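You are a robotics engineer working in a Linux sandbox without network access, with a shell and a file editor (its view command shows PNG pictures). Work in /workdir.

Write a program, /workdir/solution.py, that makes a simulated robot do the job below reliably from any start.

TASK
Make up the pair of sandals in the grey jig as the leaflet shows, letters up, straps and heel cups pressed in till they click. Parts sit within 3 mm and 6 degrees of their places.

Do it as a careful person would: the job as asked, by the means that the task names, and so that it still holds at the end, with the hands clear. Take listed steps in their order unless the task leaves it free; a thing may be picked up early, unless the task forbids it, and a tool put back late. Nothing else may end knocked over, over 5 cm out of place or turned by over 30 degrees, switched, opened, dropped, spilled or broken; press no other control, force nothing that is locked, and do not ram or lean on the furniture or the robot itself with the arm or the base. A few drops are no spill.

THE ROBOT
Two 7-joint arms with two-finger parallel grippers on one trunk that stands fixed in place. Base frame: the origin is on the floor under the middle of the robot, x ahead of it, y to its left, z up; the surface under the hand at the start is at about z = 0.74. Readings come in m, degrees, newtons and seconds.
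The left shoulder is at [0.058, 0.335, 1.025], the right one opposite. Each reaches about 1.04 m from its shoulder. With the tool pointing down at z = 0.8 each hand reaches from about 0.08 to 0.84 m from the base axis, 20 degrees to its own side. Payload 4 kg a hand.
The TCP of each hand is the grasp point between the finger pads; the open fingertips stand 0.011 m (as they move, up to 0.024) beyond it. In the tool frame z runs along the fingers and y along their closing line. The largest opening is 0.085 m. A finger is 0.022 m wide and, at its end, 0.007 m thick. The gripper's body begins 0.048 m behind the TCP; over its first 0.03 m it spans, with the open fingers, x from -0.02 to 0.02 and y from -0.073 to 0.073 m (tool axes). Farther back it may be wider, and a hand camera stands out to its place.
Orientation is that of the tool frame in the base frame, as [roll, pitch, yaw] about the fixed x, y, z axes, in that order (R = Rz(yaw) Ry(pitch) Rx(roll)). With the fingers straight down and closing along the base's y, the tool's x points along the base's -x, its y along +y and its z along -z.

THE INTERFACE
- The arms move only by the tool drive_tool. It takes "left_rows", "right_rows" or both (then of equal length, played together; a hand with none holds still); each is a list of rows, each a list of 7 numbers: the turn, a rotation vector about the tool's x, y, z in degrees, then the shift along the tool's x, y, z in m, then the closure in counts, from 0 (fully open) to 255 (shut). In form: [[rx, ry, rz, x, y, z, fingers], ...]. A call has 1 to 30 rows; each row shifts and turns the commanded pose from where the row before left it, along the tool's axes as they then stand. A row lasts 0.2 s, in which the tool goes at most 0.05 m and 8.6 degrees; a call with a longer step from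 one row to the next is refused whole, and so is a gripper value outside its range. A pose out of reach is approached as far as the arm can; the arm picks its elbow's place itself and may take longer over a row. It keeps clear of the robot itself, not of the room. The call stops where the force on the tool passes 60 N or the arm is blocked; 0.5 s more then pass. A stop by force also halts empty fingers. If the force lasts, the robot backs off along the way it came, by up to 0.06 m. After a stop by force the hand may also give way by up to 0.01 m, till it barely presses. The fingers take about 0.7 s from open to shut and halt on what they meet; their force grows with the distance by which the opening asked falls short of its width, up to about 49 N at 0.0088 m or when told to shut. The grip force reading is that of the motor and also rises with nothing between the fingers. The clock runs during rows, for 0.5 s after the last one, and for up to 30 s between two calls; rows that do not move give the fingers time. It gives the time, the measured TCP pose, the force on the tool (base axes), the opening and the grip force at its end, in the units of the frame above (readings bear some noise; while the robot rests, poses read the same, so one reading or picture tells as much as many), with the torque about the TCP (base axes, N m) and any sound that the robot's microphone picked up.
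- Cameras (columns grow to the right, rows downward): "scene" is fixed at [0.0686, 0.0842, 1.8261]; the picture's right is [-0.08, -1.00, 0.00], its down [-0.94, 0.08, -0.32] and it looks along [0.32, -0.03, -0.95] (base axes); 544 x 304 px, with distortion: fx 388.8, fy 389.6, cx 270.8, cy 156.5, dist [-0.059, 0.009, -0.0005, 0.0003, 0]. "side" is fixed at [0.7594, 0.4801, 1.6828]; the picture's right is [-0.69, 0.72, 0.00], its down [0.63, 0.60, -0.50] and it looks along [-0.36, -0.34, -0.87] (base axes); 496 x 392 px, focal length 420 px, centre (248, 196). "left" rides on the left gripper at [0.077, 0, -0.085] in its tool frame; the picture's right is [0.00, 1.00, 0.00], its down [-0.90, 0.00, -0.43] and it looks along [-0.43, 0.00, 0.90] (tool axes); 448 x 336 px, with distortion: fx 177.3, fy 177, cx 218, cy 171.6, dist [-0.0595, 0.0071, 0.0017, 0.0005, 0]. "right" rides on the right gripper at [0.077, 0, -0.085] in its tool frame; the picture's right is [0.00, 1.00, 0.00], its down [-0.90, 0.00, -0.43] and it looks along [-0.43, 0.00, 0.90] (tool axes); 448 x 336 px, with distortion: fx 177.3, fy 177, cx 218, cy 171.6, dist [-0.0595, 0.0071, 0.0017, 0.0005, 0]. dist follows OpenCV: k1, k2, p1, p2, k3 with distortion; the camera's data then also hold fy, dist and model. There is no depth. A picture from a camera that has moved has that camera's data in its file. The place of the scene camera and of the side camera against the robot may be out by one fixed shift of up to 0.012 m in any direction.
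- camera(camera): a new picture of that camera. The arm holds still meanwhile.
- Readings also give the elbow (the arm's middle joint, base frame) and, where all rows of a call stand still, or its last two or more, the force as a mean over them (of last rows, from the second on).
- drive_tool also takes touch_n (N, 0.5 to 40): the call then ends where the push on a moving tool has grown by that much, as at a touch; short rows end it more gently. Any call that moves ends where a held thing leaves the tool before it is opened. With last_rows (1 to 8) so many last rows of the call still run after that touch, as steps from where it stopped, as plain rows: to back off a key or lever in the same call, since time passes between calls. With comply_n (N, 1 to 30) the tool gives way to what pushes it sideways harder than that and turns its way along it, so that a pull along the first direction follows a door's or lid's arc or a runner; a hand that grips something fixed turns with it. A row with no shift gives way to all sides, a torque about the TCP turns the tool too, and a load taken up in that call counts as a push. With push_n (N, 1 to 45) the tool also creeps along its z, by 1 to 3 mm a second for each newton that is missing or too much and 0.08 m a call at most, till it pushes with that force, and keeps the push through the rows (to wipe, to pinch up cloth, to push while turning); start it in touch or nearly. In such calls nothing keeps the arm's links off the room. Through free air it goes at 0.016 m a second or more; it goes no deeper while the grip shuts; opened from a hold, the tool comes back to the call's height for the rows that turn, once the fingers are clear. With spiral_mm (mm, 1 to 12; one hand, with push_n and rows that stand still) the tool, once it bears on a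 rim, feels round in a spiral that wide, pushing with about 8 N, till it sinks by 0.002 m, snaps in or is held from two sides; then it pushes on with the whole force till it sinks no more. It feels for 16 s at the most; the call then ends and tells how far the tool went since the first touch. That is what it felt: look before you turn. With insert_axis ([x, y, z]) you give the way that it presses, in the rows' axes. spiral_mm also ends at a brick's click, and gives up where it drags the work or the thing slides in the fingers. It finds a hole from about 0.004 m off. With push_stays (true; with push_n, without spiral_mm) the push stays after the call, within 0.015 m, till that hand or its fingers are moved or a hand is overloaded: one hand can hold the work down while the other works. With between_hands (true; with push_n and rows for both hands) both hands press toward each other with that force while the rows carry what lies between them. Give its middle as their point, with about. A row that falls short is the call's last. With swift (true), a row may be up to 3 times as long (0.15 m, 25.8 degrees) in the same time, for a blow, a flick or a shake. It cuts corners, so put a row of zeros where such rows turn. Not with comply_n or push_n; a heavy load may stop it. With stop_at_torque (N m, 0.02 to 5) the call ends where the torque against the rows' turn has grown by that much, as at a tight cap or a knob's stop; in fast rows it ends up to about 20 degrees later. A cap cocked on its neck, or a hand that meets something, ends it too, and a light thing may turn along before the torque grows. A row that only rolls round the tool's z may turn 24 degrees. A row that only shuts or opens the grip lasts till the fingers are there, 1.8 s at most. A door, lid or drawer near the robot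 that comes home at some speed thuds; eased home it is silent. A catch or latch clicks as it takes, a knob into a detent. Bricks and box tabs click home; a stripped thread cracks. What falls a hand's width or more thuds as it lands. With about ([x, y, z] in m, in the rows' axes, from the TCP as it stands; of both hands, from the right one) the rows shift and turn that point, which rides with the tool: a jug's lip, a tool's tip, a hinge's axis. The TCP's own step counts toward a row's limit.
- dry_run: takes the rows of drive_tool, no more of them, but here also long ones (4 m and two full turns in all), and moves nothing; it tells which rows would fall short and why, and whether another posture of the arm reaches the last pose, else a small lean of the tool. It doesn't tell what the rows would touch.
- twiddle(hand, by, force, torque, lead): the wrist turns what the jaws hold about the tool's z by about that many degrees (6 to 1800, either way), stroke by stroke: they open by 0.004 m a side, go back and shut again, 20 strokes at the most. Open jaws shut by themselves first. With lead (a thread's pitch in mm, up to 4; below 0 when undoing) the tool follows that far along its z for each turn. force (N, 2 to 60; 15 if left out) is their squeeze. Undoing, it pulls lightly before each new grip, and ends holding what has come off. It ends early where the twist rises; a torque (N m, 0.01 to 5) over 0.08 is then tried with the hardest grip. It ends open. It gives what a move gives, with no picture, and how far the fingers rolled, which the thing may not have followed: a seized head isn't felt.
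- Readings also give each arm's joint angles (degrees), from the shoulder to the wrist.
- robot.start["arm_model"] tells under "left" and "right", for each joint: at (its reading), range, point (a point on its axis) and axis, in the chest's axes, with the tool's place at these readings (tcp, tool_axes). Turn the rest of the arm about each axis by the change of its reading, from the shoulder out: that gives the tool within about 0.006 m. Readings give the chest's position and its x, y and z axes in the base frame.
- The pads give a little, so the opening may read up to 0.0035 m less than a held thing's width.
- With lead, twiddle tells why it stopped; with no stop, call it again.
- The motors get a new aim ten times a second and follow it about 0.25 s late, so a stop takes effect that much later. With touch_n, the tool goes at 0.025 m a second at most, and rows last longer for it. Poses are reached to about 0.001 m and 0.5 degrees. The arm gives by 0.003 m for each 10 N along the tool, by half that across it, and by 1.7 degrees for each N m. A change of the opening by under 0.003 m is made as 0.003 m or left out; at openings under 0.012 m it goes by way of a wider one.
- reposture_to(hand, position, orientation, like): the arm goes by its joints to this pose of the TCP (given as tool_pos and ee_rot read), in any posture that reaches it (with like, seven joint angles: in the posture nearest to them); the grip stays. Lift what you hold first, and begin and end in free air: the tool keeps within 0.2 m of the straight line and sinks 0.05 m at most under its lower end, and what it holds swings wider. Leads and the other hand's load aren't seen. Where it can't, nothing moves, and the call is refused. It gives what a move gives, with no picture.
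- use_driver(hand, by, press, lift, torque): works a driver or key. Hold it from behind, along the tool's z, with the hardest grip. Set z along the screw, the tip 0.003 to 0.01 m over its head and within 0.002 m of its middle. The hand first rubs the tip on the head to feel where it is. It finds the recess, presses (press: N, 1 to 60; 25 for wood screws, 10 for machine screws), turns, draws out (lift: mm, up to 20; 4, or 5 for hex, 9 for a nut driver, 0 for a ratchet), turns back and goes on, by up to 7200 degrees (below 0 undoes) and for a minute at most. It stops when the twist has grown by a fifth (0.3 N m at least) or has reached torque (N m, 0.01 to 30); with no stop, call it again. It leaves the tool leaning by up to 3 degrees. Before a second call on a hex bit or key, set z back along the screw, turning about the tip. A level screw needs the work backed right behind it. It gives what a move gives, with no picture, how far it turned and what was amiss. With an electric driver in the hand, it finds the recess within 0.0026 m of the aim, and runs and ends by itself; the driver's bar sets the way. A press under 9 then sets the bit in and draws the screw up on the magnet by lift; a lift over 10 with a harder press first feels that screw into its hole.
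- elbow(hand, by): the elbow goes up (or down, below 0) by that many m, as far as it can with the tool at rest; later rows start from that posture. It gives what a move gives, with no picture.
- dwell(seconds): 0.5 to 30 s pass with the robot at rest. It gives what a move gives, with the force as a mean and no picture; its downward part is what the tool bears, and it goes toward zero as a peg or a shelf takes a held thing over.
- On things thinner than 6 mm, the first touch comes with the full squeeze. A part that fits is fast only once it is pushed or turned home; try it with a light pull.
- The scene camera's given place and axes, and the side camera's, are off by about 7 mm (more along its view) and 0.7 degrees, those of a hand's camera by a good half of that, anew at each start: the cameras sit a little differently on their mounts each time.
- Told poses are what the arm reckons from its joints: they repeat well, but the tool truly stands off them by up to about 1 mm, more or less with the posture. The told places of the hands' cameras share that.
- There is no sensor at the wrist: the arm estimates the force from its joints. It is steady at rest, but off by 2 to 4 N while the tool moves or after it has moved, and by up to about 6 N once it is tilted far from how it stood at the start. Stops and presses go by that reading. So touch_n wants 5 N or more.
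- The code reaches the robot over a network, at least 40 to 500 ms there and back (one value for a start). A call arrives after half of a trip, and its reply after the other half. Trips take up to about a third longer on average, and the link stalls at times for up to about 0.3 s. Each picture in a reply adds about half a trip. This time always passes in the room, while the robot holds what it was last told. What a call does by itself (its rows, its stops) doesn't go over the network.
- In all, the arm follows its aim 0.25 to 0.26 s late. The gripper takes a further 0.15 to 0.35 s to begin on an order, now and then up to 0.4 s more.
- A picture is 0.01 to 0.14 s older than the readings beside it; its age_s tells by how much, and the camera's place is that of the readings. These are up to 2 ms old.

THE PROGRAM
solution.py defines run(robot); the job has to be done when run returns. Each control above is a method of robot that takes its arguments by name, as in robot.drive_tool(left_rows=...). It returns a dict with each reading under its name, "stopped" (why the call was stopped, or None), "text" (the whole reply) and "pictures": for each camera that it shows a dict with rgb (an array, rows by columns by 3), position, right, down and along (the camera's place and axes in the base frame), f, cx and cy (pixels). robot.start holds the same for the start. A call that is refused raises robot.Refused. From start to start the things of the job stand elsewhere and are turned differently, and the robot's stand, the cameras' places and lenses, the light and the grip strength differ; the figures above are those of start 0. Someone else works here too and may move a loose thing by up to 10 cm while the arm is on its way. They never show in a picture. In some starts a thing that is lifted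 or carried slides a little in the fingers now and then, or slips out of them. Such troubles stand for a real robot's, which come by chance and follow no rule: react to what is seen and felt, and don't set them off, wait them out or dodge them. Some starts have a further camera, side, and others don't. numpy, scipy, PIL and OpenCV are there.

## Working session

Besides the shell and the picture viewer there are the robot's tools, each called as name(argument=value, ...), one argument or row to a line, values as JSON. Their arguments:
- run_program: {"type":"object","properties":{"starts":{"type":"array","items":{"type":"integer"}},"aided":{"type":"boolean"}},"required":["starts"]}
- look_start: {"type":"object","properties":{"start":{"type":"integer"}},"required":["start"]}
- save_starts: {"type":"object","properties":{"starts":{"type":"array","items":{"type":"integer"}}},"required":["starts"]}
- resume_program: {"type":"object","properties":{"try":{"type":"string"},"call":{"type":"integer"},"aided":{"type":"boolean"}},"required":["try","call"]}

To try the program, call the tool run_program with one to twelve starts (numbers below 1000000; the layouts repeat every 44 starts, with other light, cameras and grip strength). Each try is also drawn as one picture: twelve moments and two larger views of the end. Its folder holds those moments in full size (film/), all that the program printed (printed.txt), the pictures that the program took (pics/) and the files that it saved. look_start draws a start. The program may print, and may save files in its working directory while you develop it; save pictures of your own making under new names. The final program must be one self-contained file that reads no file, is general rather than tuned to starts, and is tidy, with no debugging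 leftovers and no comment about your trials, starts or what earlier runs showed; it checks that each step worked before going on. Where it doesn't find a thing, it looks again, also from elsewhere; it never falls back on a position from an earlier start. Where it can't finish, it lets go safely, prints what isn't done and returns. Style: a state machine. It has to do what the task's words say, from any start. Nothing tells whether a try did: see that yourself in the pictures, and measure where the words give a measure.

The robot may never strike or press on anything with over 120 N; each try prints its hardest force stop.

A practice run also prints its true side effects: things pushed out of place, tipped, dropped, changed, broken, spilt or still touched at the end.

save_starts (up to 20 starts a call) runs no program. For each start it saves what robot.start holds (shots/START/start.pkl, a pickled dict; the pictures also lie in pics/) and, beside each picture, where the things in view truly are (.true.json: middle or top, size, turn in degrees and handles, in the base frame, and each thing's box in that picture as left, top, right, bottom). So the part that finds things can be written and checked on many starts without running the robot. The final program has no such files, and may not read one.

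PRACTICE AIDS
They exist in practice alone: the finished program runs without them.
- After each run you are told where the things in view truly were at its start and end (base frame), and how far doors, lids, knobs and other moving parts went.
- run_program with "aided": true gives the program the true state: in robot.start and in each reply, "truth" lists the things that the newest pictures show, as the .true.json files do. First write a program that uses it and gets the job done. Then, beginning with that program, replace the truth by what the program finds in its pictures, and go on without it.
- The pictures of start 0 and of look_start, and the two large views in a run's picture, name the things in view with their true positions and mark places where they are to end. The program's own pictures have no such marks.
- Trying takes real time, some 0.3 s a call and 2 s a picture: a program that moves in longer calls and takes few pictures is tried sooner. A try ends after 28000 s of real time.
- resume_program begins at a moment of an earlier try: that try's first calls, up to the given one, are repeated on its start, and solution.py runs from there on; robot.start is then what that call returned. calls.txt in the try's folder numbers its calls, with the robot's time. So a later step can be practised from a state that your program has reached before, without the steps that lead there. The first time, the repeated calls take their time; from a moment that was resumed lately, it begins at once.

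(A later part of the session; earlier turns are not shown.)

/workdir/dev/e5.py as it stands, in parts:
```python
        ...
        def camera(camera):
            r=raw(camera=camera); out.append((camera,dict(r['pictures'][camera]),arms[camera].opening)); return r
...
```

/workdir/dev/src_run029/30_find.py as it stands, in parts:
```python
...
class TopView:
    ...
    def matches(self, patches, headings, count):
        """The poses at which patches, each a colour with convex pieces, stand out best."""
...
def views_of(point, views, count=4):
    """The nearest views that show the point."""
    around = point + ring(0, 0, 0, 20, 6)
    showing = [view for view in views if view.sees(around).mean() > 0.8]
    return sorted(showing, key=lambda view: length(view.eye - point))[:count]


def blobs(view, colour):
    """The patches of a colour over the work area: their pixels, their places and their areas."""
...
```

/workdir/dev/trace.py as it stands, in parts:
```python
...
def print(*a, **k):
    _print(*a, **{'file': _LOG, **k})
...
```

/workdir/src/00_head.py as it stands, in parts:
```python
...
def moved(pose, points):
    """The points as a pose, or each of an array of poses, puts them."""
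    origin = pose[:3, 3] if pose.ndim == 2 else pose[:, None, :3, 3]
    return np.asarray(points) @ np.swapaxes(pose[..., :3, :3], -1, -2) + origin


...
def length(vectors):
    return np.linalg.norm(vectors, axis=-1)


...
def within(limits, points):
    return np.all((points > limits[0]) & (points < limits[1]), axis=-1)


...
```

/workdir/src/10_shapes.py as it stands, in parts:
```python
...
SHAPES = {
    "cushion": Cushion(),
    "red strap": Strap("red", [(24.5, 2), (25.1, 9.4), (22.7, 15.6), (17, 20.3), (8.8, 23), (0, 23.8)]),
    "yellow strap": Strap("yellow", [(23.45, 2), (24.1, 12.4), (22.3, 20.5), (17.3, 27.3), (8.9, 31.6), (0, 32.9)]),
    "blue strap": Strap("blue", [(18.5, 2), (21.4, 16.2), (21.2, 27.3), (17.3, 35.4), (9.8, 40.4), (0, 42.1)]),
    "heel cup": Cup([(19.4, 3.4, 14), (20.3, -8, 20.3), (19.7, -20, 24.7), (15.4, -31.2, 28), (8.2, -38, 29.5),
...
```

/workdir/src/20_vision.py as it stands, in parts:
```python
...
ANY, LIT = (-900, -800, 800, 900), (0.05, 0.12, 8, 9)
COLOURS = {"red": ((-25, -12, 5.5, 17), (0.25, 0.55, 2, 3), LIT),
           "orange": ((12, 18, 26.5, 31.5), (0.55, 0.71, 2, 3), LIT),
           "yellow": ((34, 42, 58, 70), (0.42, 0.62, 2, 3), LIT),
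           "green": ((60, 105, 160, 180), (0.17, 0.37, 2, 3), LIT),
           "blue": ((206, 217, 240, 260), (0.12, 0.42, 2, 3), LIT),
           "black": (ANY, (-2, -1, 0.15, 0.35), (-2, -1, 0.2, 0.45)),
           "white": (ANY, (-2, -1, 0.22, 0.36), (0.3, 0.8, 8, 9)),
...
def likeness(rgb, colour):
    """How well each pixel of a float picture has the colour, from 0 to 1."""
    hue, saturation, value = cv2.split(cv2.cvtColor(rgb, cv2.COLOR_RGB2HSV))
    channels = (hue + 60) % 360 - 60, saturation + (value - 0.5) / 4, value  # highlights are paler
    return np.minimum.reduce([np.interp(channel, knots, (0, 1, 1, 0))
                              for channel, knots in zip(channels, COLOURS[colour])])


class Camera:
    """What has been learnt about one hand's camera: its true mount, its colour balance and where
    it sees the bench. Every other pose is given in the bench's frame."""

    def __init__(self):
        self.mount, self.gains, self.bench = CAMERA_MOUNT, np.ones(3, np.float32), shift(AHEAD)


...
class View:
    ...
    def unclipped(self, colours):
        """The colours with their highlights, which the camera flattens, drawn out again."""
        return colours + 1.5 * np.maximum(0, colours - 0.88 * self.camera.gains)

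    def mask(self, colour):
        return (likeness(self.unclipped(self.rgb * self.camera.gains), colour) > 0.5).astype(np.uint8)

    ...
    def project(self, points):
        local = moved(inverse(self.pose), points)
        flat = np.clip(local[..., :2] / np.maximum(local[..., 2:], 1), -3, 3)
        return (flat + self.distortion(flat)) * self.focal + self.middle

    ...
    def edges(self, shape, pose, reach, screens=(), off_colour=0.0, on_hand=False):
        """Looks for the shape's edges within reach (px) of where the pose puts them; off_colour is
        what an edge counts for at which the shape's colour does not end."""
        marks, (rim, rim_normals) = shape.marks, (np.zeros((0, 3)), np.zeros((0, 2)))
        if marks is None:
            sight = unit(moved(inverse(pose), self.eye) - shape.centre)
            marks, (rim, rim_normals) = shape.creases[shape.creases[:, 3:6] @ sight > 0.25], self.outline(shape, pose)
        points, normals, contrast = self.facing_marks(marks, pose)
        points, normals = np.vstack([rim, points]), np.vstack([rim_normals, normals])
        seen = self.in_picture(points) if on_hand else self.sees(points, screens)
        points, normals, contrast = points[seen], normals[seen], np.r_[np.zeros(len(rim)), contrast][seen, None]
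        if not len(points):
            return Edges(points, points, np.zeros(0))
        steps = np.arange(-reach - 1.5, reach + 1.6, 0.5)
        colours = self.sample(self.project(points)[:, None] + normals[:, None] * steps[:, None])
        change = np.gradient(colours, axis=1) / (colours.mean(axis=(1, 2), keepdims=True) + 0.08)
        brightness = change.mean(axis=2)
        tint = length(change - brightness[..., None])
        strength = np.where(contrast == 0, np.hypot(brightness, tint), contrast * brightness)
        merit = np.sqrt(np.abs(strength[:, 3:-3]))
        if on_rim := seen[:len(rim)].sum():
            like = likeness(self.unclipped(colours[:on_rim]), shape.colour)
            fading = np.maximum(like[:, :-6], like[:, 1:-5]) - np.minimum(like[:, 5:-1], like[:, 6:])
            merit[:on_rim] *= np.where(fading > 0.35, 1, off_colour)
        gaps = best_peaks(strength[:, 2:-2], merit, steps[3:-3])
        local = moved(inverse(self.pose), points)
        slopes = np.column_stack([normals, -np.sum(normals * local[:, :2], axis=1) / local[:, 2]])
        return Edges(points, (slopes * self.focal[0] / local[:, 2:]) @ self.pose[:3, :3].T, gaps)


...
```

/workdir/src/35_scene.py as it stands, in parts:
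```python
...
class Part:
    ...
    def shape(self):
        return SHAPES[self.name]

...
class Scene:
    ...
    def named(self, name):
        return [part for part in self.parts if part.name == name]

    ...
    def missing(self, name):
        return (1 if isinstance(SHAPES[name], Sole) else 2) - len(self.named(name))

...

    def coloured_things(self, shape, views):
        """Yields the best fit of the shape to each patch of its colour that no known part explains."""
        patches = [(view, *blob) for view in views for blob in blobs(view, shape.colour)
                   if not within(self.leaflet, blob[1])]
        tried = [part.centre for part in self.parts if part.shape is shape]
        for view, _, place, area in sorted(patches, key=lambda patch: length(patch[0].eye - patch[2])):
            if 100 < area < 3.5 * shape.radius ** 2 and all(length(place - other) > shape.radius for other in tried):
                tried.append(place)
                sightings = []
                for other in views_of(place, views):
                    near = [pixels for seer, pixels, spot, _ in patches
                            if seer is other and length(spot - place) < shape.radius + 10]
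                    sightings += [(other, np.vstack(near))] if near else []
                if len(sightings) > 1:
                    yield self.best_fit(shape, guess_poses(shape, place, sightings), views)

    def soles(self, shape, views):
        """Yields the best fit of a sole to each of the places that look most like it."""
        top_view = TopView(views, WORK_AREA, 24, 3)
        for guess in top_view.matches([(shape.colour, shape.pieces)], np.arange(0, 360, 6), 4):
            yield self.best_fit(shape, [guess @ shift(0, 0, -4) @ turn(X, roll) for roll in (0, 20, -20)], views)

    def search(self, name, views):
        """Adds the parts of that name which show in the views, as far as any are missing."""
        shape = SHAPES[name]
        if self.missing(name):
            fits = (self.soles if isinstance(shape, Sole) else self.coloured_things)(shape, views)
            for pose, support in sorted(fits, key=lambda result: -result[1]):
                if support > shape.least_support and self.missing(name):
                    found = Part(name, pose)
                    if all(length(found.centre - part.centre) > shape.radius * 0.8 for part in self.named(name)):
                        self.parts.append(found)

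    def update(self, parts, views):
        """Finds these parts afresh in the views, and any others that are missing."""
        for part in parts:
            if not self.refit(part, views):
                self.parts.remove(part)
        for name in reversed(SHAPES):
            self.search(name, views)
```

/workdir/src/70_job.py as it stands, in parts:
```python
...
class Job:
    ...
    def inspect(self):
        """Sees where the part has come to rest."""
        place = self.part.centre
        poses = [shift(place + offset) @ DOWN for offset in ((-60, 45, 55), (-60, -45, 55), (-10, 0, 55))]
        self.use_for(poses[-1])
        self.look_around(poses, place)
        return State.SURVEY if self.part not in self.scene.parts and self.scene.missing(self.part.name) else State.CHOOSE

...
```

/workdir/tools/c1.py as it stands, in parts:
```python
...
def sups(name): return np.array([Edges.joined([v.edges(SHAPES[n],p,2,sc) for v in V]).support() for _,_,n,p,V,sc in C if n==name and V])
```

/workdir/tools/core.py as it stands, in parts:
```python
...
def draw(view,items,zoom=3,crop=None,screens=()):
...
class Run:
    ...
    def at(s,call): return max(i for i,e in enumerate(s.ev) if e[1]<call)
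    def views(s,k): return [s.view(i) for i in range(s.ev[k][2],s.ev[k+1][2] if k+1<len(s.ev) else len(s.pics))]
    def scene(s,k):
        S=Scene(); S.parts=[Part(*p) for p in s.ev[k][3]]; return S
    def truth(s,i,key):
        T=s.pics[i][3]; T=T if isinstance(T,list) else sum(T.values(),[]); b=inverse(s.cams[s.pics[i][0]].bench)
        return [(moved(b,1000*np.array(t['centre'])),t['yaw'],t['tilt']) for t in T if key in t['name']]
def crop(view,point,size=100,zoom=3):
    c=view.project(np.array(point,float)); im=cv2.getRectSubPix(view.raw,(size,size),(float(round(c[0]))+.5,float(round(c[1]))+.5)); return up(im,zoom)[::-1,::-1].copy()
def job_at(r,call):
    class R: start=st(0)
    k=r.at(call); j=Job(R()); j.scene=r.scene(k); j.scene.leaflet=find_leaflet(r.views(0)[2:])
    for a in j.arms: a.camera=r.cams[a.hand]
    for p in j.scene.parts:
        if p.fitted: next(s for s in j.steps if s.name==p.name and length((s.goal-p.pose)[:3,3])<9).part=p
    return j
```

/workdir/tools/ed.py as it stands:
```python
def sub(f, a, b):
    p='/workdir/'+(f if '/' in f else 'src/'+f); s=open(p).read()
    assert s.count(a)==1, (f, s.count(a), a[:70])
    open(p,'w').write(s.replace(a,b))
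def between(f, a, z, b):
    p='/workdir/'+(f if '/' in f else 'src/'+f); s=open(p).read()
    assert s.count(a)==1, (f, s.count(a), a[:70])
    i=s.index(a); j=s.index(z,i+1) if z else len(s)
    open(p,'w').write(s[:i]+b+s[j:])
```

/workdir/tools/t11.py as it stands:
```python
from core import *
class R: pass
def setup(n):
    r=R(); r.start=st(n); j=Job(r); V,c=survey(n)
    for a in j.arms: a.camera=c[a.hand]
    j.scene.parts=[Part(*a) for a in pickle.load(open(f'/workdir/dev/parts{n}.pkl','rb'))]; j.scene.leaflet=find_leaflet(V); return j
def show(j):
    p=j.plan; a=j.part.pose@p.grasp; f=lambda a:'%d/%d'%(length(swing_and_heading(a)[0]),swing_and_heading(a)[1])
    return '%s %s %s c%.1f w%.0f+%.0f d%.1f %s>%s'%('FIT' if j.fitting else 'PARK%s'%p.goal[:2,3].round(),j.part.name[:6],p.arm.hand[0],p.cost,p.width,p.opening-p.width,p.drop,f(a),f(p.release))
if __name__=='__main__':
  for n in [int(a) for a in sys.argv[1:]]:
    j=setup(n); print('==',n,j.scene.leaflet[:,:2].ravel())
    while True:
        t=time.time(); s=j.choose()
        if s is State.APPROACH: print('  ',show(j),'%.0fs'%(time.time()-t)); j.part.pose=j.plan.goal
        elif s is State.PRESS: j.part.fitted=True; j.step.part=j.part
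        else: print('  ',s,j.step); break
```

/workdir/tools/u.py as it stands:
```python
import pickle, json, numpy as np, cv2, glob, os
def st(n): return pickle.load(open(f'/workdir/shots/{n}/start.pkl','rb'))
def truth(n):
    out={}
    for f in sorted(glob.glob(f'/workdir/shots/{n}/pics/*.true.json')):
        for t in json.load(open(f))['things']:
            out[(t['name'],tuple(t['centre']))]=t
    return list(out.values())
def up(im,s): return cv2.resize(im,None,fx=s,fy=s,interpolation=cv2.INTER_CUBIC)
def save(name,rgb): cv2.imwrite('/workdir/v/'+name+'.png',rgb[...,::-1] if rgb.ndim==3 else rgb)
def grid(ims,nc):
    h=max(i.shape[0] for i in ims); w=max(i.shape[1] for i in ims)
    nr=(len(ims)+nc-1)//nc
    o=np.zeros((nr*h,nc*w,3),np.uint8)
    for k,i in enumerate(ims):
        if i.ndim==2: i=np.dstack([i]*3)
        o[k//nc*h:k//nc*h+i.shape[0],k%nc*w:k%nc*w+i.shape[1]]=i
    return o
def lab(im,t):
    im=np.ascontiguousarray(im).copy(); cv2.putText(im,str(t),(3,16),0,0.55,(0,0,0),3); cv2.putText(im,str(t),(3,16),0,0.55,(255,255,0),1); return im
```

```bash
cd /workdir; cat tools/core.py; cat tools/S; cat tools/t12.py; ls runs | tail -30; cat dev/trace.py
```

```text
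import glob, pickle, sys, time
from u import *
exec(compile(''.join(open(f).read() for f in sorted(glob.glob('/workdir/src/*.py'))),'solution','exec'))
np.set_printoptions(suppress=True,linewidth=200,precision=2)
def truebench(n):
    o=[t['centre'] for t in truth(n%44) if 'outsole' in t['name']]; c=np.mean(o,0)*1000; return shift(c[0]-50,c[1],740)
def draw(view,items,zoom=3,crop=None,screens=()):
    im=up(view.raw,zoom).copy(); allp=[]
    for shape,pose in items:
        e=view.edges(shape,pose,2,screens,on_hand=len(shape.pieces)==2)
        px=(view.project(e.points)+.5)*zoom-.5; allp.append(px)
        for p,g in zip(px,e.gaps): cv2.circle(im,(int(round(p[0])),int(round(p[1]))),1 if zoom>2 else 0,(0,255,255) if abs(g)<1.2 else (255,0,255),-1)
    if crop:
        c=(view.project(moved(items[0][1],items[0][0].centre))*zoom); im=cv2.getRectSubPix(im,(crop,crop),(float(round(c[0]))+.5,float(round(c[1]))+.5))
    return im[::-1,::-1]
SURV={int(f.split('start')[1].split('/')[0]):f for f in glob.glob('/workdir/runs/009*/pics.pkl')+glob.glob('/workdir/runs/010*/pics.pkl')}
def survey(n,fresh=False):
    cams={h:Camera() for h in HANDS}; P=pickle.load(open(SURV[n],'rb')); V=[View(p,cams[h],o) for h,p,o in P]; f=f'/workdir/dev/cal{n}.pkl'
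    if os.path.exists(f) and not fresh:
        for h,d in pickle.load(open(f,'rb')).items(): cams[h].__dict__.update(d)
    else:
        for h,c in cams.items():
            c.bench=truebench(n)@shift(5,-5,0)@turn(Z,1); vs=[v for v in V if v.camera is c]; t=time.time(); s=calibrate(c,vs); e=inverse(CAMERA_MOUNT)@c.mount
            print(n,h,round(s,2),(c.bench-truebench(n))[:3,3],rotation_vector(c.bench)[2].round(2),'mount',rotation_vector(e),e[:3,3],c.gains,round(time.time()-t,1))
        pickle.dump({h:c.__dict__ for h,c in cams.items()},open(f,'wb'))
    return V,cams
def truths(n): return [(t['name'],moved(inverse(truebench(n)),1000*np.array(t['centre'])),t['yaw'],t['tilt']) for t in truth(n%44)]
class Run:
    def __init__(s,tag):
        s.dir=sorted(glob.glob(f'/workdir/runs/*{tag}'))[-1]; s.n=int(s.dir.split('start')[1])
        s.pics,s.ev,cd=pickle.load(open(s.dir+'/dump.pkl','rb')); s.cams={h:Camera() for h in HANDS}
        for h in HANDS: s.cams[h].__dict__.update(cd[h])
    def view(s,i): h,p,o,_=s.pics[i]; return View(p,s.cams[h],o)
    def at(s,call): return max(i for i,e in enumerate(s.ev) if e[1]<call)
    def views(s,k): return [s.view(i) for i in range(s.ev[k][2],s.ev[k+1][2] if k+1<len(s.ev) else len(s.pics))]
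    def scene(s,k):
        S=Scene(); S.parts=[Part(*p) for p in s.ev[k][3]]; return S
    def truth(s,i,key):
        T=s.pics[i][3]; T=T if isinstance(T,list) else sum(T.values(),[]); b=inverse(s.cams[s.pics[i][0]].bench)
        return [(moved(b,1000*np.array(t['centre'])),t['yaw'],t['tilt']) for t in T if key in t['name']]
def crop(view,point,size=100,zoom=3):
    c=view.project(np.array(point,float)); im=cv2.getRectSubPix(view.raw,(size,size),(float(round(c[0]))+.5,float(round(c[1]))+.5)); return up(im,zoom)[::-1,::-1].copy()
def job_at(r,call):
    class R: start=st(0)
    k=r.at(call); j=Job(R()); j.scene=r.scene(k); j.scene.leaflet=find_leaflet(r.views(0)[2:])
    for a in j.arms: a.camera=r.cams[a.hand]
    for p in j.scene.parts:
        if p.fitted: next(s for s in j.steps if s.name==p.name and length((s.goal-p.pose)[:3,3])<9).part=p
    return j
#!/bin/bash
# S run 'pattern of step' [lines] [-s]: log from the first CHOOSE of that step
/workdir/tools/L $1 0 99999 $4 | awk -v p="$2" 'index($0,"CHOOSE [" p){f=1} f' | grep -v "^CARRY\|^ALIGN\|^LOWER\|^APPROACH" | sed -E 's/^(PICK|RELEASE|PRESS|LAY_ASIDE|SET_DOWN) .*/\1/; s/ j7 -?[0-9]+//; s/the commanded pose.*//' | head -${3:-40}
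from t11 import *
def com(s):
    V=[ConvexHull(p).volume for p in s.pieces]; return np.average([p.mean(0) for p in s.pieces],0,V)
def settle(s,pose,relief):
    c=com(s); P=s.vertices-c; d=-pose[2,:3].copy(); g=np.random.default_rng(0)
    for it in range(1500):
        D=unit(d+0.012*g.normal(size=(30,3))); h=(P@D.T).max(0)
        if h.min()<(P@d).max(): d=D[h.argmin()]
    w=pose[:3,:3]@d; q=nudged(pose,np.r_[unit(np.cross(w,-Z))*angle_between(w,-Z),0,0,0],moved(pose,c))
    return shift(-Z*relief.room(q,s.cloud,0))@q
def stable(s):
    out=[]; rel=Relief()
    for R in Rotation.random(60,random_state=1).as_matrix():
        q=settle(s,frame(*R.T,Z*50),rel); u=q[2,:3]*1; u[1]=abs(u[1])
        if isinstance(s,Strap): u[0]=abs(u[0])
        if isinstance(s,Cushion): u=np.array([length(u[:2]),0,abs(u[2])])
        for o in out:
            if angle_between(o[0],u)<12: o[2]+=1; break
        else: out.append([u,q,1])
    return out
if __name__=='__main__':
  for name in sys.argv[1:]:
    s=SHAPES[name]
    for u,q,cnt in stable(s):
      for xy,hd in (((150,140),20),((-50,-300),200)):
        j=setup(39); k=[x.name for x in j.steps].index(name)
        for x in j.steps[:k]:
            p=[p for p in j.scene.named(x.name) if not p.fitted][0]; p.pose=x.goal; p.fitted=True; x.part=p
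        a,b=j.scene.named(name); j.scene.parts.remove(b); a.pose=settle(s,shift(*xy,0)@turn(Z,hd)@q,j.scene.relief(a)); print(name,'up',u,cnt,xy,flush=True)
        for i in range(5):
            t=time.time(); st_=j.choose()
            if st_ is not State.APPROACH: print('   ',st_,'%.0fs'%(time.time()-t)); break
            print('   ',show(j),'%.0fs'%(time.time()-t),j.plan.goal[2,:3],flush=True)
            if j.fitting: break
            j.part.pose=settle(j.part.shape,j.plan.goal,j.scene.relief(j.part))
026_start15
026_start16
026_start17
026_start25
026_start27
026_start28
026_start3
026_start36
026_start5
026_start6
026_start7
026_start8
027_start17
028_start25
029_start10
029_start11
029_start13
029_start18
029_start19
029_start20
029_start21
029_start26
029_start29
029_start9
030_start30
030_start31
030_start33
030_start34
030_start35
030_start37


# ---- development trace (not part of the final program)
import pickle as _pickle, time as _time, traceback as _tb
_LOG = open('log.txt', 'w'); _PICS = []; _EV = []; _JOB = []
np.set_printoptions(suppress=True, linewidth=220, precision=1)
def _log(*a):
    print(*a, file=_LOG, flush=True)
def _tp(p):
    s, h = swing_and_heading(p); return '%s t%.0f h%.0f' % (p[:3, 3], length(s), h)
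def _pp(p):
    return '%s r%s' % (p[:3, 3], rotation_vector(p))
class _Proxy:
    def __init__(s, r):
        s.r, s.start, s.Refused, s.n, s.t = r, r.start, r.Refused, 0, 0
    def __getattr__(s, name):
        def call(**k):
            s.n += 1
            try:
                r = getattr(s.r, name)(**k)
            except s.r.Refused as e:
                _log('     #%d %s REFUSED %s' % (s.n, name, e)); raise
            s.t = r.get('time', s.t); j = _JOB[0]
            if name == 'camera':
                h = k['camera']; a = j.arms[HANDS.index(h)]
                _PICS.append((h, dict(r['pictures'][h]), a.opening, r.get('truth'))); _log('     #%d pic %d' % (s.n, len(_PICS) - 1))
            elif name == 'dry_run':
                if 'every row is in reach' not in r['text']: _log('     #%d dry: %s' % (s.n, r['text'][:260].replace('\n', ' ')))
            else:
                h = k.get('hand') or ('left' if 'left_rows' in k else 'right'); a = j.arms[HANDS.index(h)]
                ax = Rotation.from_euler('xyz', r[h + '_ee_rot'], degrees=True).as_matrix()
                p = inverse(a.camera.bench) @ frame(*ax.T, 1000 * np.array(r[h + '_tool_pos']) + a.bias)
                known = ('time', 'left_', 'right_', 'chest', 'left joints', 'right joints')
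                extra = ' | '.join(l for l in r['text'].split('\n') if l.strip() and not l.startswith(known))
                _log('     #%d %.0fs %s %s%d %s %s w%.1f g%.0f F%s j7 %.0f %s %s' % (s.n, s.t, h[0], name[:2], len(k.get(h + '_rows', ())), {x: y for x, y in k.items() if 'rows' not in x and name == 'drive_tool'} or '',
                     _tp(p), 1000 * r[h + '_width'], r[h + '_grasp_force'], np.round(r[h + '_contact_force']), r[h + '_joint angles'][6], (r['stopped'] or '').replace('the force on the tool changed by as much as was asked', 'TOUCH')[:60], extra.replace(r['stopped'] or '~', '')[:200]))
            return r
        return call
def _wrap(name):
    f = getattr(Job, name)
    def g(self):
        t = _time.process_time(); n = len(_PICS)
        _log('%s [%s] %s' % (name.upper(), self.step, '' if self.part is None or name == 'choose' else self.part.name + ' ' + _pp(self.part.pose)))
        _EV.append((name, self.robot.n, n, [(p.name, p.pose, p.fitted) for p in self.scene.parts], self.hold))
        r = f(self)
        if name in ('choose', 'approach', 'lay_aside') and r in (State.APPROACH, State.PICK, State.CARRY):
            p = self.plan
            _log('  plan %s %s %s c%.1f w%.0f+%.0f d%.1f %s > %s' % ('FIT' if self.fitting else 'PARK', self.part.name, p.arm.hand, p.cost, p.width, p.opening - p.width, p.drop, _tp(self.part.pose @ p.grasp), _tp(p.release)))
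        if name in ('find_bench', 'survey'):
            _log('  parts', len(self.scene.parts), 'bench', self.arms[0].camera.bench[:3, 3], 'leaflet', self.scene.leaflet[:, :2].ravel())
        if _time.process_time() - t > 5: _log('  cpu %.0fs' % (_time.process_time() - t))
        return r
    setattr(Job, name, g)
for _s in State:
    if _s is not State.END: _wrap(_s.name.lower())
def _truth(part, cam):
    T = _PICS[-1][3]
    if not T: return ''
    T = T if isinstance(T, list) else sum(T.values(), [])
    c = [moved(inverse(cam.bench), 1000 * np.array(t['centre'])) for t in T if 'centre' in t and part.name.split()[-1] in t['name'] and ('strap' not in part.name or part.name in t['name'])]
    return 'err %s' % (part.centre - min(c, key=lambda x: length(x - part.centre))) if c else ''
_ch = Job.check_hold
def _check(self):
    before = self.hold; v = _ch(self)
    if v is not None: _EV.append(('hold', self.robot.n, len(_PICS) - 1, [(self.part.name, before, False)], self.hold))
    if v is None: _log('  hold LOST')
    else:
        d = self.hold @ inverse(before); c = moved(before, self.part.shape.centre)
        _log('  hold sup %.2f slid %s rot %s -> %s %s' % (v.edges(self.part.shape, v.tool @ np.diag([1, v.opening / (v.opening + self.part.shape.give), 1, 1]) @ self.hold, 2).support(), moved(d, c) - c, rotation_vector(d), _pp(self.part.pose), _truth(self.part, self.arm.camera)))
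    return v
Job.check_hold = _check
_po = Job.place_of
def _place(self, step, view):
    g = _po(self, step, view); _log('  goal off', _pp(inverse(step.goal) @ g)); return g
Job.place_of = _place
_rf = Scene.refit
def _refit(self, part, views):
    before = part.pose; ok = _rf(self, part, views); vs = views_of(part.centre, views)
    sup = Edges.joined([v.edges(part.shape, part.pose, 2, self.screens(part.centre, part)) for v in vs]).support() if vs else 0
    _log('  refit %s %s sup %.2f n%d moved %.1f/%.0f -> %s %s' % (part.name, ok, sup, len(vs), *part.shape.difference(part.pose, before), _pp(part.pose), _truth(part, views[-1].camera) if views else '')); return ok
Scene.refit = _refit
_print = print
def print(*a, **k):
    _print(*a, **{'file': _LOG, **k})
def run(robot):
    robot = _Proxy(robot); job = Job(robot); _JOB.append(job)
    try:
        job.run()
    except Exception:
        _log(_tb.format_exc()); _print(_tb.format_exc()[-600:])
    finally:
        _print('LEFT:', job.step, 'pics', len(_PICS), 'time', robot.t, 'cpu', round(_time.process_time()), 'tries', [s.tries for s in job.steps])
        _pickle.dump((_PICS, _EV, {a.hand: a.camera.__dict__ for a in job.arms}), open('dump.pkl', 'wb'))
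```

```bash
cd /workdir; tools/S 030_start37 "blue strap r" 70 -s | cut -c1-220
```

```text
CHOOSE [blue strap r] 
 plan FIT blue strap right c0.2 w46+12 d-0.0 [-112.4 -281.2 52.6] t2 h90 > [-19.1 -62. 62.8] t5 h0
 refit blue strap True sup 0.92 n3 moved 0.2/0 -> [-112.4 -280.5 21.9] r[2.7 -2.6 90. ] err [0.3 1. 0.1]
 plan FIT blue strap right c0.2 w46+12 d-0.0 [-112.4 -281.4 52.7] t2 h90 > [-19.1 -62. 62.8] t5 h0
PICK
 INJECT left the
RELEASE
INSPECT [blue strap r] blue strap [-57.4 -152.6 62.1] r[2. -2. 36.9]
 refit blue strap False sup 0.06 n3 moved 0.0/0 -> [-57.4 -152.6 62.1] r[2. -2. 36.9] err [4.1 4.1 63.3]
CHOOSE [blue strap r] 
 plan FIT blue strap right c2.9 w7+12 d0.8 [-41.2 -169.4 29.9] t39 h18 > [-36.9 -82.8 54.8] t60 h-4
 refit blue strap True sup 0.82 n3 moved 1.0/1 -> [-71.7 -163. 14. ] r[-122.3 -33.2 -107.5] err [1.4 -0.2 0.4]
 plan FIT blue strap right c2.8 w7+12 d0.8 [-41.2 -169.8 29.1] t38 h18 > [-36.9 -82.8 54.8] t60 h-4
PICK
 INJECT left the
RELEASE
INSPECT [blue strap r] blue strap [-20.6 -61.8 58.2] r[0.2 -0.2 -179.9]
 refit blue strap False sup 0.00 n3 moved 0.0/0 -> [-20.6 -61.8 58.2] r[0.2 -0.2 -179.9] err [-111.9 42.5 36.4]
SURVEY [blue strap r] blue strap [-20.6 -61.8 58.2] r[0.2 -0.2 -179.9]
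 refit heel cup True sup 0.87 n4 moved 0.5/1 -> [-71. 476.6 18.9] r[0.2 -0.2 167. ] err [-0.7 -0.6 0.3]
 refit heel cup True sup 0.91 n1 moved 0.5/1 -> [-146.2 -121.9 18.2] r[0.1 -0.8 -57.9] err [-0.2 -0.4 -0.6]
 parts 15 bench [484.7 59.4 739.4] leaflet [196. -214. 450. 286.]
CHOOSE [blue strap r] 
SURVEY [blue strap r] blue strap [-20.6 -61.8 58.2] r[0.2 -0.2 -179.9]
 refit heel cup True sup 0.92 n3 moved 1.3/0 -> [-70.7 477.5 18.3] r[0.3 0.1 167.2] err [0.8 1.3 0.5]
 refit heel cup True sup 0.86 n4 moved 0.8/1 -> [-146.9 -122.7 18.2] r[-0.3 0.2 -58.6] err [0.3 -0.1 0.6]
 parts 16 bench [484.7 59.4 739.4] leaflet [196. -214. 450. 286.]
CHOOSE [blue strap r] 
 plan PARK blue strap right c4.5 w7+12 d-0.0 [69. -127.4 43.6] t50 h98 > [58.5 -249.1 33.9] t40 h-150
 refit blue strap True sup 0.94 n3 moved 1.1/1 -> [104.6 -101.8 35.3] r[71. -60.4 -63.8] err [0.7 0.4 1.3]
 plan PARK blue strap right c2.4 w7+12 d-0.0 [68.6 -126.8 44.1] t50 h98 > [58.5 -249.1 33.9] t40 h-150
PICK
 hold sup 0.34 slid [-6.7 -0.1 5.2] rot [-0.1 -2.6 0.1] -> [51.6 -206.7 31.4] r[90.3 -54.9 92.4] err [7.7 3.5 -1.4]
 hold sup 0.22 slid [0. -0.1 0. ] rot [-0.2 0.2 0.2] -> [44.7 -211.2 27.4] r[91.1 -52.7 90.3] err [7.7 3. -2.4]
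RELEASE
INSPECT [blue strap r] blue strap [44.4 -211.4 16.3] r[91.3 -52.3 90.8]
 refit blue strap False sup 0.02 n3 moved 0.0/0 -> [44.4 -211.4 16.3] r[91.3 -52.3 90.8] err [7.6 2.9 1.6]
SURVEY [blue strap r] blue strap [44.4 -211.4 16.3] r[91.3 -52.3 90.8]
 refit heel cup True sup 0.91 n4 moved 0.7/0 -> [-70.6 477. 18.1] r[-0.1 0.2 167. ] err [-0.4 -0.2 -0.4]
 refit heel cup True sup 0.86 n3 moved 0.7/0 -> [-146.4 -122.3 17.9] r[0.1 0. -58.8] err [-0.1 -0.7 -0.6]
 parts 15 bench [484.7 59.4 739.4] leaflet [196. -214. 450. 286.]
 cpu 9s
CHOOSE [blue strap r] 
SURVEY [blue strap r] blue strap [44.4 -211.4 16.3] r[91.3 -52.3 90.8]
 refit heel cup True sup 0.87 n4 moved 0.8/0 -> [-70.9 476.4 18.7] r[-0. -0.2 167.3] err [0.6 0.1 1. ]
 refit heel cup True sup 0.91 n1 moved 0.3/1 -> [-146.3 -122.1 17.9] r[-0. -0.6 -58.1] err [0.7 0.4 0. ]
 parts 15 bench [484.7 59.4 739.4] leaflet [196. -214. 450. 286.]
CHOOSE [blue strap r] 
SURVEY [blue strap r] blue strap [44.4 -211.4 16.3] r[91.3 -52.3 90.8]
 refit heel cup True sup 0.90 n3 moved 1.6/0 -> [-70.7 477.8 17.7] r[-0.1 0.2 167. ] err [-0.5 0.6 -0.8]
 refit heel cup True sup 0.84 n4 moved 1.2/1 -> [-146.8 -123. 18.5] r[-0.2 0.2 -58.6] err [-0.6 -1.4 -0.1]
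 parts 15 bench [484.7 59.4 739.4] leaflet [196. -214. 450. 286.]
 cpu 7s
CHOOSE [blue strap r] 
SURVEY [blue strap r] blue strap [44.4 -211.4 16.3] r[91.3 -52.3 90.8]
 refit heel cup True sup 0.92 n4 moved 1.2/0 -> [-70.6 476.8 18.5] r[-0.1 -0. 166.9] err [0.8 0.5 0.9]
 refit heel cup True sup 0.85 n3 moved 0.7/0 -> [-146.5 -122.4 18.5] r[0. -0.1 -58.9] err [0.8 0.2 0.8]
 parts 15 bench [484.7 59.4 739.4] leaflet [196. -214. 450. 286.]
 cpu 7s
CHOOSE [blue strap r] 
SURVEY [blue strap r] blue strap [44.4 -211.4 16.3] r[91.3 -52.3 90.8]
 refit heel cup True sup 0.81 n4 moved 0.7/0 -> [-71.1 476.7 18. ] r[0.1 -0.5 167. ] err [-0.8 -0.5 -0.6]
 refit heel cup True sup 0.90 n1 moved 0.5/1 -> [-146.1 -121.9 18.4] r[0.1 -0.9 -58.1] err [-0.1 -0.4 -0.4]
 parts 15 bench [484.7 59.4 739.4] leaflet [196. -214. 450. 286.]
CHOOSE [blue strap r] 
SURVEY [blue strap r] blue strap [44.4 -211.4 16.3] r[91.3 -52.3 90.8]
 refit heel cup True sup 0.90 n3 moved 1.3/0 -> [-70.7 477.9 17.7] r[0.4 -0. 167. ] err [0.8 1.6 -0.1]
 refit heel cup True sup 0.84 n4 moved 0.9/1 -> [-146.8 -122.6 18.5] r[-0.1 0.2 -58.7] err [0.4 -0. 0.9]
 parts 15 bench [484.7 59.4 739.4] leaflet [196. -214. 450. 286.]
 cpu 5s
```

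```bash
cd /workdir; tools/P <<'EOF'
r=Run('030_start37')
ks=[k for k,e in enumerate(r.ev) if e[0]=='inspect']; k=ks[-1]
vs=r.views(k); p=np.array([40,-222,15.]); print(len(vs), r.cams['right'].gains)
vs2=views_of(p,r.views(k+1))
ims=[]
for v in vs+vs2:
    c=v.project(p); m=v.mask('blue')
    ims.append(crop(v,p,90,3))
    mm=cv2.getRectSubPix((m*255).astype(np.uint8),(90,90),(float(round(c[0]))+.5,float(round(c[1]))+.5)); ims.append(up(np.dstack([mm]*3),3)[::-1,::-1].copy())
    print([ (len(a),b.round(),round(ar)) for a,b,ar in blobs(v,'blue') if length(b-p)<120])
save('a',grid(ims,6))
EOF
```

```text
3 [0.87 0.88 0.85]
[(12, array([  90., -280.,   18.]), 4), (4045, array([  41., -231.,   18.]), 2264), (60, array([ -21., -199.,   18.]), 52), (18, array([ -21., -251.,   18.]), 14), (18, array([ -21., -273.,   18.]), 13)]
[(3205, array([  45., -228.,   18.]), 1854), (17, array([  -1., -259.,   18.]), 14), (23, array([ -21., -212.,   18.]), 19), (34, array([ -21., -323.,   18.]), 29)]
[(13, array([  91., -298.,   18.]), 7), (2709, array([  48., -230.,   18.]), 2166)]
[(1457, array([  43., -227.,   18.]), 2350)]
[(1549, array([  38., -225.,   18.]), 2042), (21, array([ -21., -265.,   18.]), 28), (24, array([ -22., -205.,   18.]), 36)]
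[(1371, array([  51., -233.,   18.]), 1576)]
```

View /workdir/v/a.png

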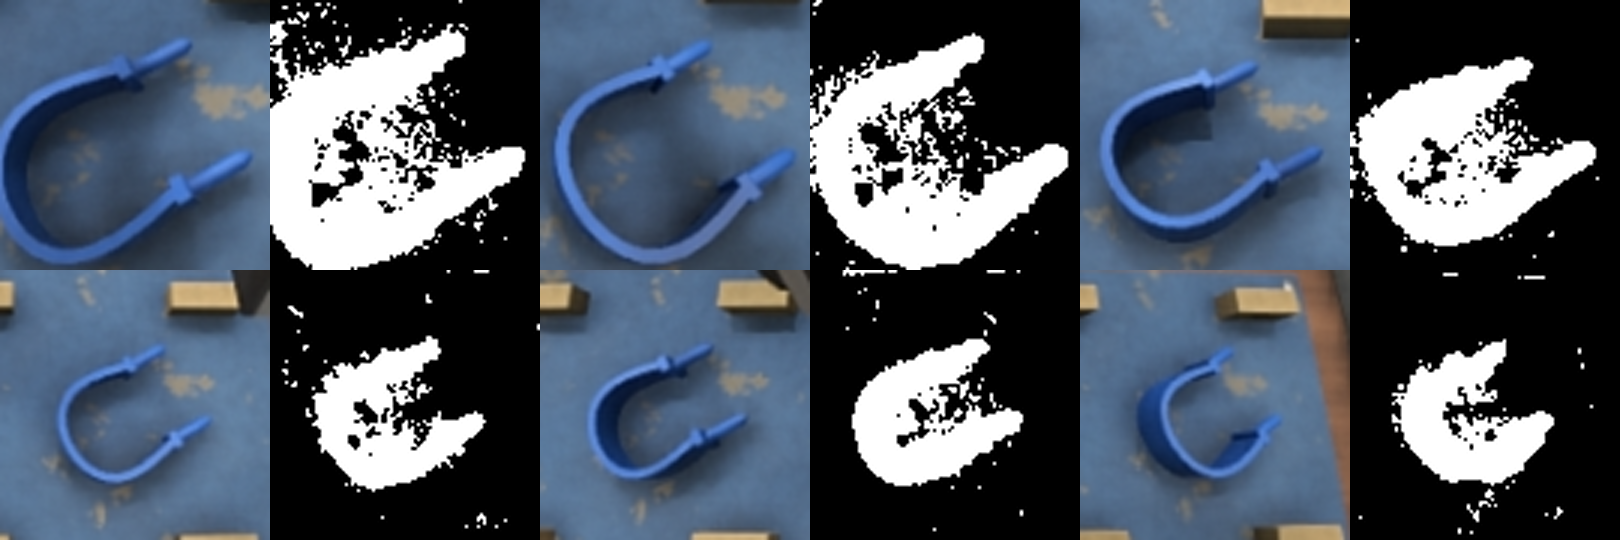

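```bash
cd /workdir; tools/P <<'EOF'
r=Run('030_start37')
ks=[k for k,e in enumerate(r.ev) if e[0]=='inspect']; k=ks[-1]
vs=r.views(k); p=np.array([40,-222,15.])
ims=[]
for v in vs[:2]+views_of(p,r.views(k+1))[:1]:
    c=v.project(p); rgb=v.unclipped(v.rgb*v.camera.gains)
    h,s,val=cv2.split(cv2.cvtColor(rgb,cv2.COLOR_RGB2HSV)); s2=s+(val-.5)/4
    for ch,lo,hi in ((h,200,230),(s2,0.2,0.8)):
        g=(np.clip((ch-lo)/(hi-lo),0,1)*255).astype(np.uint8)
        mm=cv2.getRectSubPix(g,(110,110),(float(round(c[0]))+.5,float(round(c[1]))+.5)); ims.append(up(cv2.applyColorMap(mm,cv2.COLORMAP_JET)[...,::-1].copy(),2)[::-1,::-1].copy())
save('a',grid(ims,6))
EOF
cat tools/c1.py
```

```text
from core import *
F='/workdir/dev/cases.pkl'
if not os.path.exists(F):
    C=[]
    for d in sorted(glob.glob('/workdir/runs/026_*'))+sorted(glob.glob('/workdir/runs/029_*')):
        r=Run(os.path.basename(d))
        for k,e in enumerate(r.ev[:-1]):
            if e[0] not in('approach','inspect'): continue
            V=r.views(k)
            if len(V)<2: continue
            S=r.scene(k+1); S.parts+=[p for p in r.scene(k).parts if not any(length(p.centre-q.centre)<15 for q in S.named(p.name))]
            L=[p for p in S.loose() if not isinstance(p.shape,Sole)]
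            if not L: continue
            p=min(L,key=lambda p:length(p.centre-moved(V[-1].tool,Z*50)))
            T=r.truth(e[2]+len(V)-1,p.name.split()[-1] if 'strap' not in p.name else p.name)
            if length(p.centre-moved(V[-1].tool,Z*50))<40 and T and min(length(t[0]-p.centre) for t in T)<4: C.append((os.path.basename(d),e[1],p.name,p.pose,views_of(p.centre,V),S.screens(p.centre,p)))
    pickle.dump(C,open(F,'wb'))
C=pickle.load(open(F,'rb'))
def sups(name): return np.array([Edges.joined([v.edges(SHAPES[n],p,2,sc) for v in V]).support() for _,_,n,p,V,sc in C if n==name and V])
```

View /workdir/v/a.png

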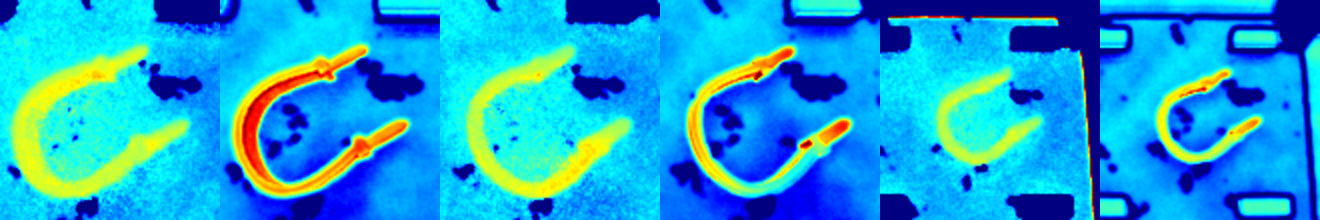

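```bash
cd /workdir/tools; grep -n "deep blue\|def shades" ../src/*.py; python3 - <<'EOF'
from ed import *
import inspect, ed
print(inspect.getsource(ed))
EOF
cat t11.py; cat ../dev/inject.py
```

```text
def sub(f, a, b):
    p='/workdir/'+(f if '/' in f else 'src/'+f); s=open(p).read()
    assert s.count(a)==1, (f, s.count(a), a[:70])
    open(p,'w').write(s.replace(a,b))
def between(f, a, z, b):
    p='/workdir/'+(f if '/' in f else 'src/'+f); s=open(p).read()
    assert s.count(a)==1, (f, s.count(a), a[:70])
    i=s.index(a); j=s.index(z,i+1) if z else len(s)
    open(p,'w').write(s[:i]+b+s[j:])

from core import *
class R: pass
def setup(n):
    r=R(); r.start=st(n); j=Job(r); V,c=survey(n)
    for a in j.arms: a.camera=c[a.hand]
    j.scene.parts=[Part(*a) for a in pickle.load(open(f'/workdir/dev/parts{n}.pkl','rb'))]; j.scene.leaflet=find_leaflet(V); return j
def show(j):
    p=j.plan; a=j.part.pose@p.grasp; f=lambda a:'%d/%d'%(length(swing_and_heading(a)[0]),swing_and_heading(a)[1])
    return '%s %s %s c%.1f w%.0f+%.0f d%.1f %s>%s'%('FIT' if j.fitting else 'PARK%s'%p.goal[:2,3].round(),j.part.name[:6],p.arm.hand[0],p.cost,p.width,p.opening-p.width,p.drop,f(a),f(p.release))
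if __name__=='__main__':
  for n in [int(a) for a in sys.argv[1:]]:
    j=setup(n); print('==',n,j.scene.leaflet[:,:2].ravel())
    while True:
        t=time.time(); s=j.choose()
        if s is State.APPROACH: print('  ',show(j),'%.0fs'%(time.time()-t)); j.part.pose=j.plan.goal
        elif s is State.PRESS: j.part.fitted=True; j.step.part=j.part
        else: print('  ',s,j.step); break

# ---- stress test: lets go of parts in mid carry
_G = np.random.default_rng(); _carry = Job.carry; _drive = Arm.drive; _DROP = []
def _c(self):
    _DROP[:] = [1] if _G.random() < (0.2 if isinstance(self.part.shape, Sole) else 0.4) and self.step.tries < 3 else []
    r = _carry(self); _DROP.clear(); return r
def _d(self, rows, **o):
    if not _DROP: return _drive(self, rows, **o)
    _DROP.clear(); i = _G.integers(len(rows)); self.asked_opening = min(OPEN, _JOB[0].plan.width + 8); _log('  INJECT left the')
    rows = rows + [row(ORIGIN, 0)] * 4
    _drive(self, rows[:i] + [r[:6] + [255 * (1 - self.asked_opening / OPEN)] for r in rows[i:i + 4]]); return False
Job.carry, Arm.drive = _c, _d
```

```bash
cd /workdir/tools; cp -r ../src ../dev/src_run030; ./P <<'EOF'
from c1 import *
s=sups('blue strap'); print(len(s), np.sort(s)[:8], s.mean())
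EOF
python3 - <<'EOF'
from ed import *
sub('20_vision.py','''           "black": (ANY,''','''           "deep blue": ((204, 212, 240, 260), (0.38, 0.56, 2, 3), LIT),  # stands out from the racks
           "black": (ANY,''')
sub('20_vision.py','''class Camera:''','''def shades_of(colour):
    return [shade for shade in COLOURS if shade.endswith(colour)]


class Camera:''')
sub('20_vision.py','''            like = likeness(self.unclipped(colours[:on_rim]), shape.colour)
''','''            like = sum(likeness(self.unclipped(colours[:on_rim]), shade) for shade in shades_of(shape.colour))
''')
sub('35_scene.py','''    def coloured_things(self, shape, views):
        """Yields the best fit of the shape to each patch of its colour that no known part explains."""
        patches = [(view, *blob) for view in views for blob in blobs(view, shape.colour)
                   if not within(self.leaflet, blob[1])]''','''    def coloured_things(self, shape, colour, views):
        """Yields the best fit of the shape to each patch of the colour that no known part explains."""
        patches = [(view, *blob) for view in views for blob in blobs(view, colour) if not within(self.leaflet, blob[1])]''')
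sub('35_scene.py','''    def soles(self, shape, views):''','''    def soles(self, shape, colour, views):''')
sub('35_scene.py','''top_view.matches([(shape.colour, shape.pieces)]''','''top_view.matches([(colour, shape.pieces)]''')
between('35_scene.py','''        if self.missing(name):
            fits =''','''    def update''','''        finder = self.soles if isinstance(shape, Sole) else self.coloured_things
        if self.missing(name):
            fits = [result for shade in shades_of(shape.colour) for result in finder(shape, shade, views)]
            for pose, support in sorted(fits, key=lambda result: -result[1]):
                if support > shape.least_support and self.missing(name):
                    found = Part(name, pose)
                    if all(length(found.centre - part.centre) > shape.radius * 0.8 for part in self.named(name)):
                        self.parts.append(found)

''')
EOF
./P <<'EOF'
from c1 import *
s=sups('blue strap'); print(len(s), np.sort(s)[:8], s.mean())
r=Run('030_start37')
ks=[k for k,e in enumerate(r.ev) if e[0]=='inspect']; k=ks[-1]
for kk in (k,k+1,k+3,k+5):
    V=r.views(kk)
    if not V: continue
    S=r.scene(k+1); t=time.time()
    for sh in shades_of('blue'):
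        print(sh,[(moved(p,SHAPES['blue strap'].centre).round(),round(s,2)) for p,s in S.coloured_things(SHAPES['blue strap'],sh,V) if p is not None])
    print(r.ev[kk][0],len(V),r.truth(r.ev[k][2],'blue strap'),time.time()-t)
EOF
```

```text
90 [0.5  0.78 0.79 0.79 0.8  0.8  0.8  0.81] 0.8830956634298226
90 [0.75 0.78 0.79 0.79 0.8  0.8  0.8  0.82] 0.8860520978925599
blue [(array([  44., -226.,   15.]), np.float64(0.83))]
deep blue [(array([  44., -226.,   15.]), np.float64(0.83))]
inspect 3 [(array([-19.71,  62.73,  44.66]), 0.0, 0), (array([  43.29, -225.27,   14.66]), 162.0, 90)] 2.831749677658081
blue [(array([  44., -226.,   16.]), np.float64(0.92)), (array([-19.,  63.,  45.]), np.float64(0.86)), (array([-19.,  63.,  46.]), np.float64(0.84))]
deep blue [(array([  44., -226.,   16.]), np.float64(0.91)), (array([-19.,  64.,  45.]), np.float64(0.83)), (array([-19.,  63.,  45.]), np.float64(0.84)), (array([-19.,  63.,  46.]), np.float64(0.87))]
survey 12 [(array([-19.71,  62.73,  44.66]), 0.0, 0), (array([  43.29, -225.27,   14.66]), 162.0, 90)] 17.55211305618286
blue [(array([  44., -225.,   16.]), np.float64(0.84)), (array([-30.,  55.,  35.]), np.float64(0.79))]
deep blue [(array([  44., -225.,   16.]), np.float64(0.84))]
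survey 12 [(array([-19.71,  62.73,  44.66]), 0.0, 0), (array([  43.29, -225.27,   14.66]), 162.0, 90)] 3.7511560916900635
blue [(array([  43., -227.,   16.]), np.float64(0.88)), (array([-19.,  63.,  46.]), np.float64(0.84)), (array([-19.,  63.,  46.]), np.float64(0.85))]
deep blue [(array([  43., -227.,   16.]), np.float64(0.87)), (array([-19.,  63.,  46.]), np.float64(0.83))]
survey 12 [(array([-19.71,  62.73,  44.66]), 0.0, 0), (array([  43.29, -225.27,   14.66]), 162.0, 90)] 10.756633996963501
```

```bash
cd /workdir/tools; ./P <<'EOF'
from t11 import show
r=Run('030_start34')
k=r.at(200); print([ (e[0],e[1]) for e in r.ev[k-5:k+3]])
ks=[k for k,e in enumerate(r.ev) if e[0]=='inspect']; 
V=r.views(ks[-1]); j=job_at(r,r.ev[ks[-1]][1]+1); p=j.scene.named('left midsole')[0]
save('a',grid([draw(v,[(p.shape,p.pose)],2,480) for v in V],3))
EOF
```

```text
[('choose', 177), ('inspect', 177), ('choose', 186), ('inspect', 186), ('choose', 195), ('inspect', 195), ('choose', 204), ('inspect', 204)]
```

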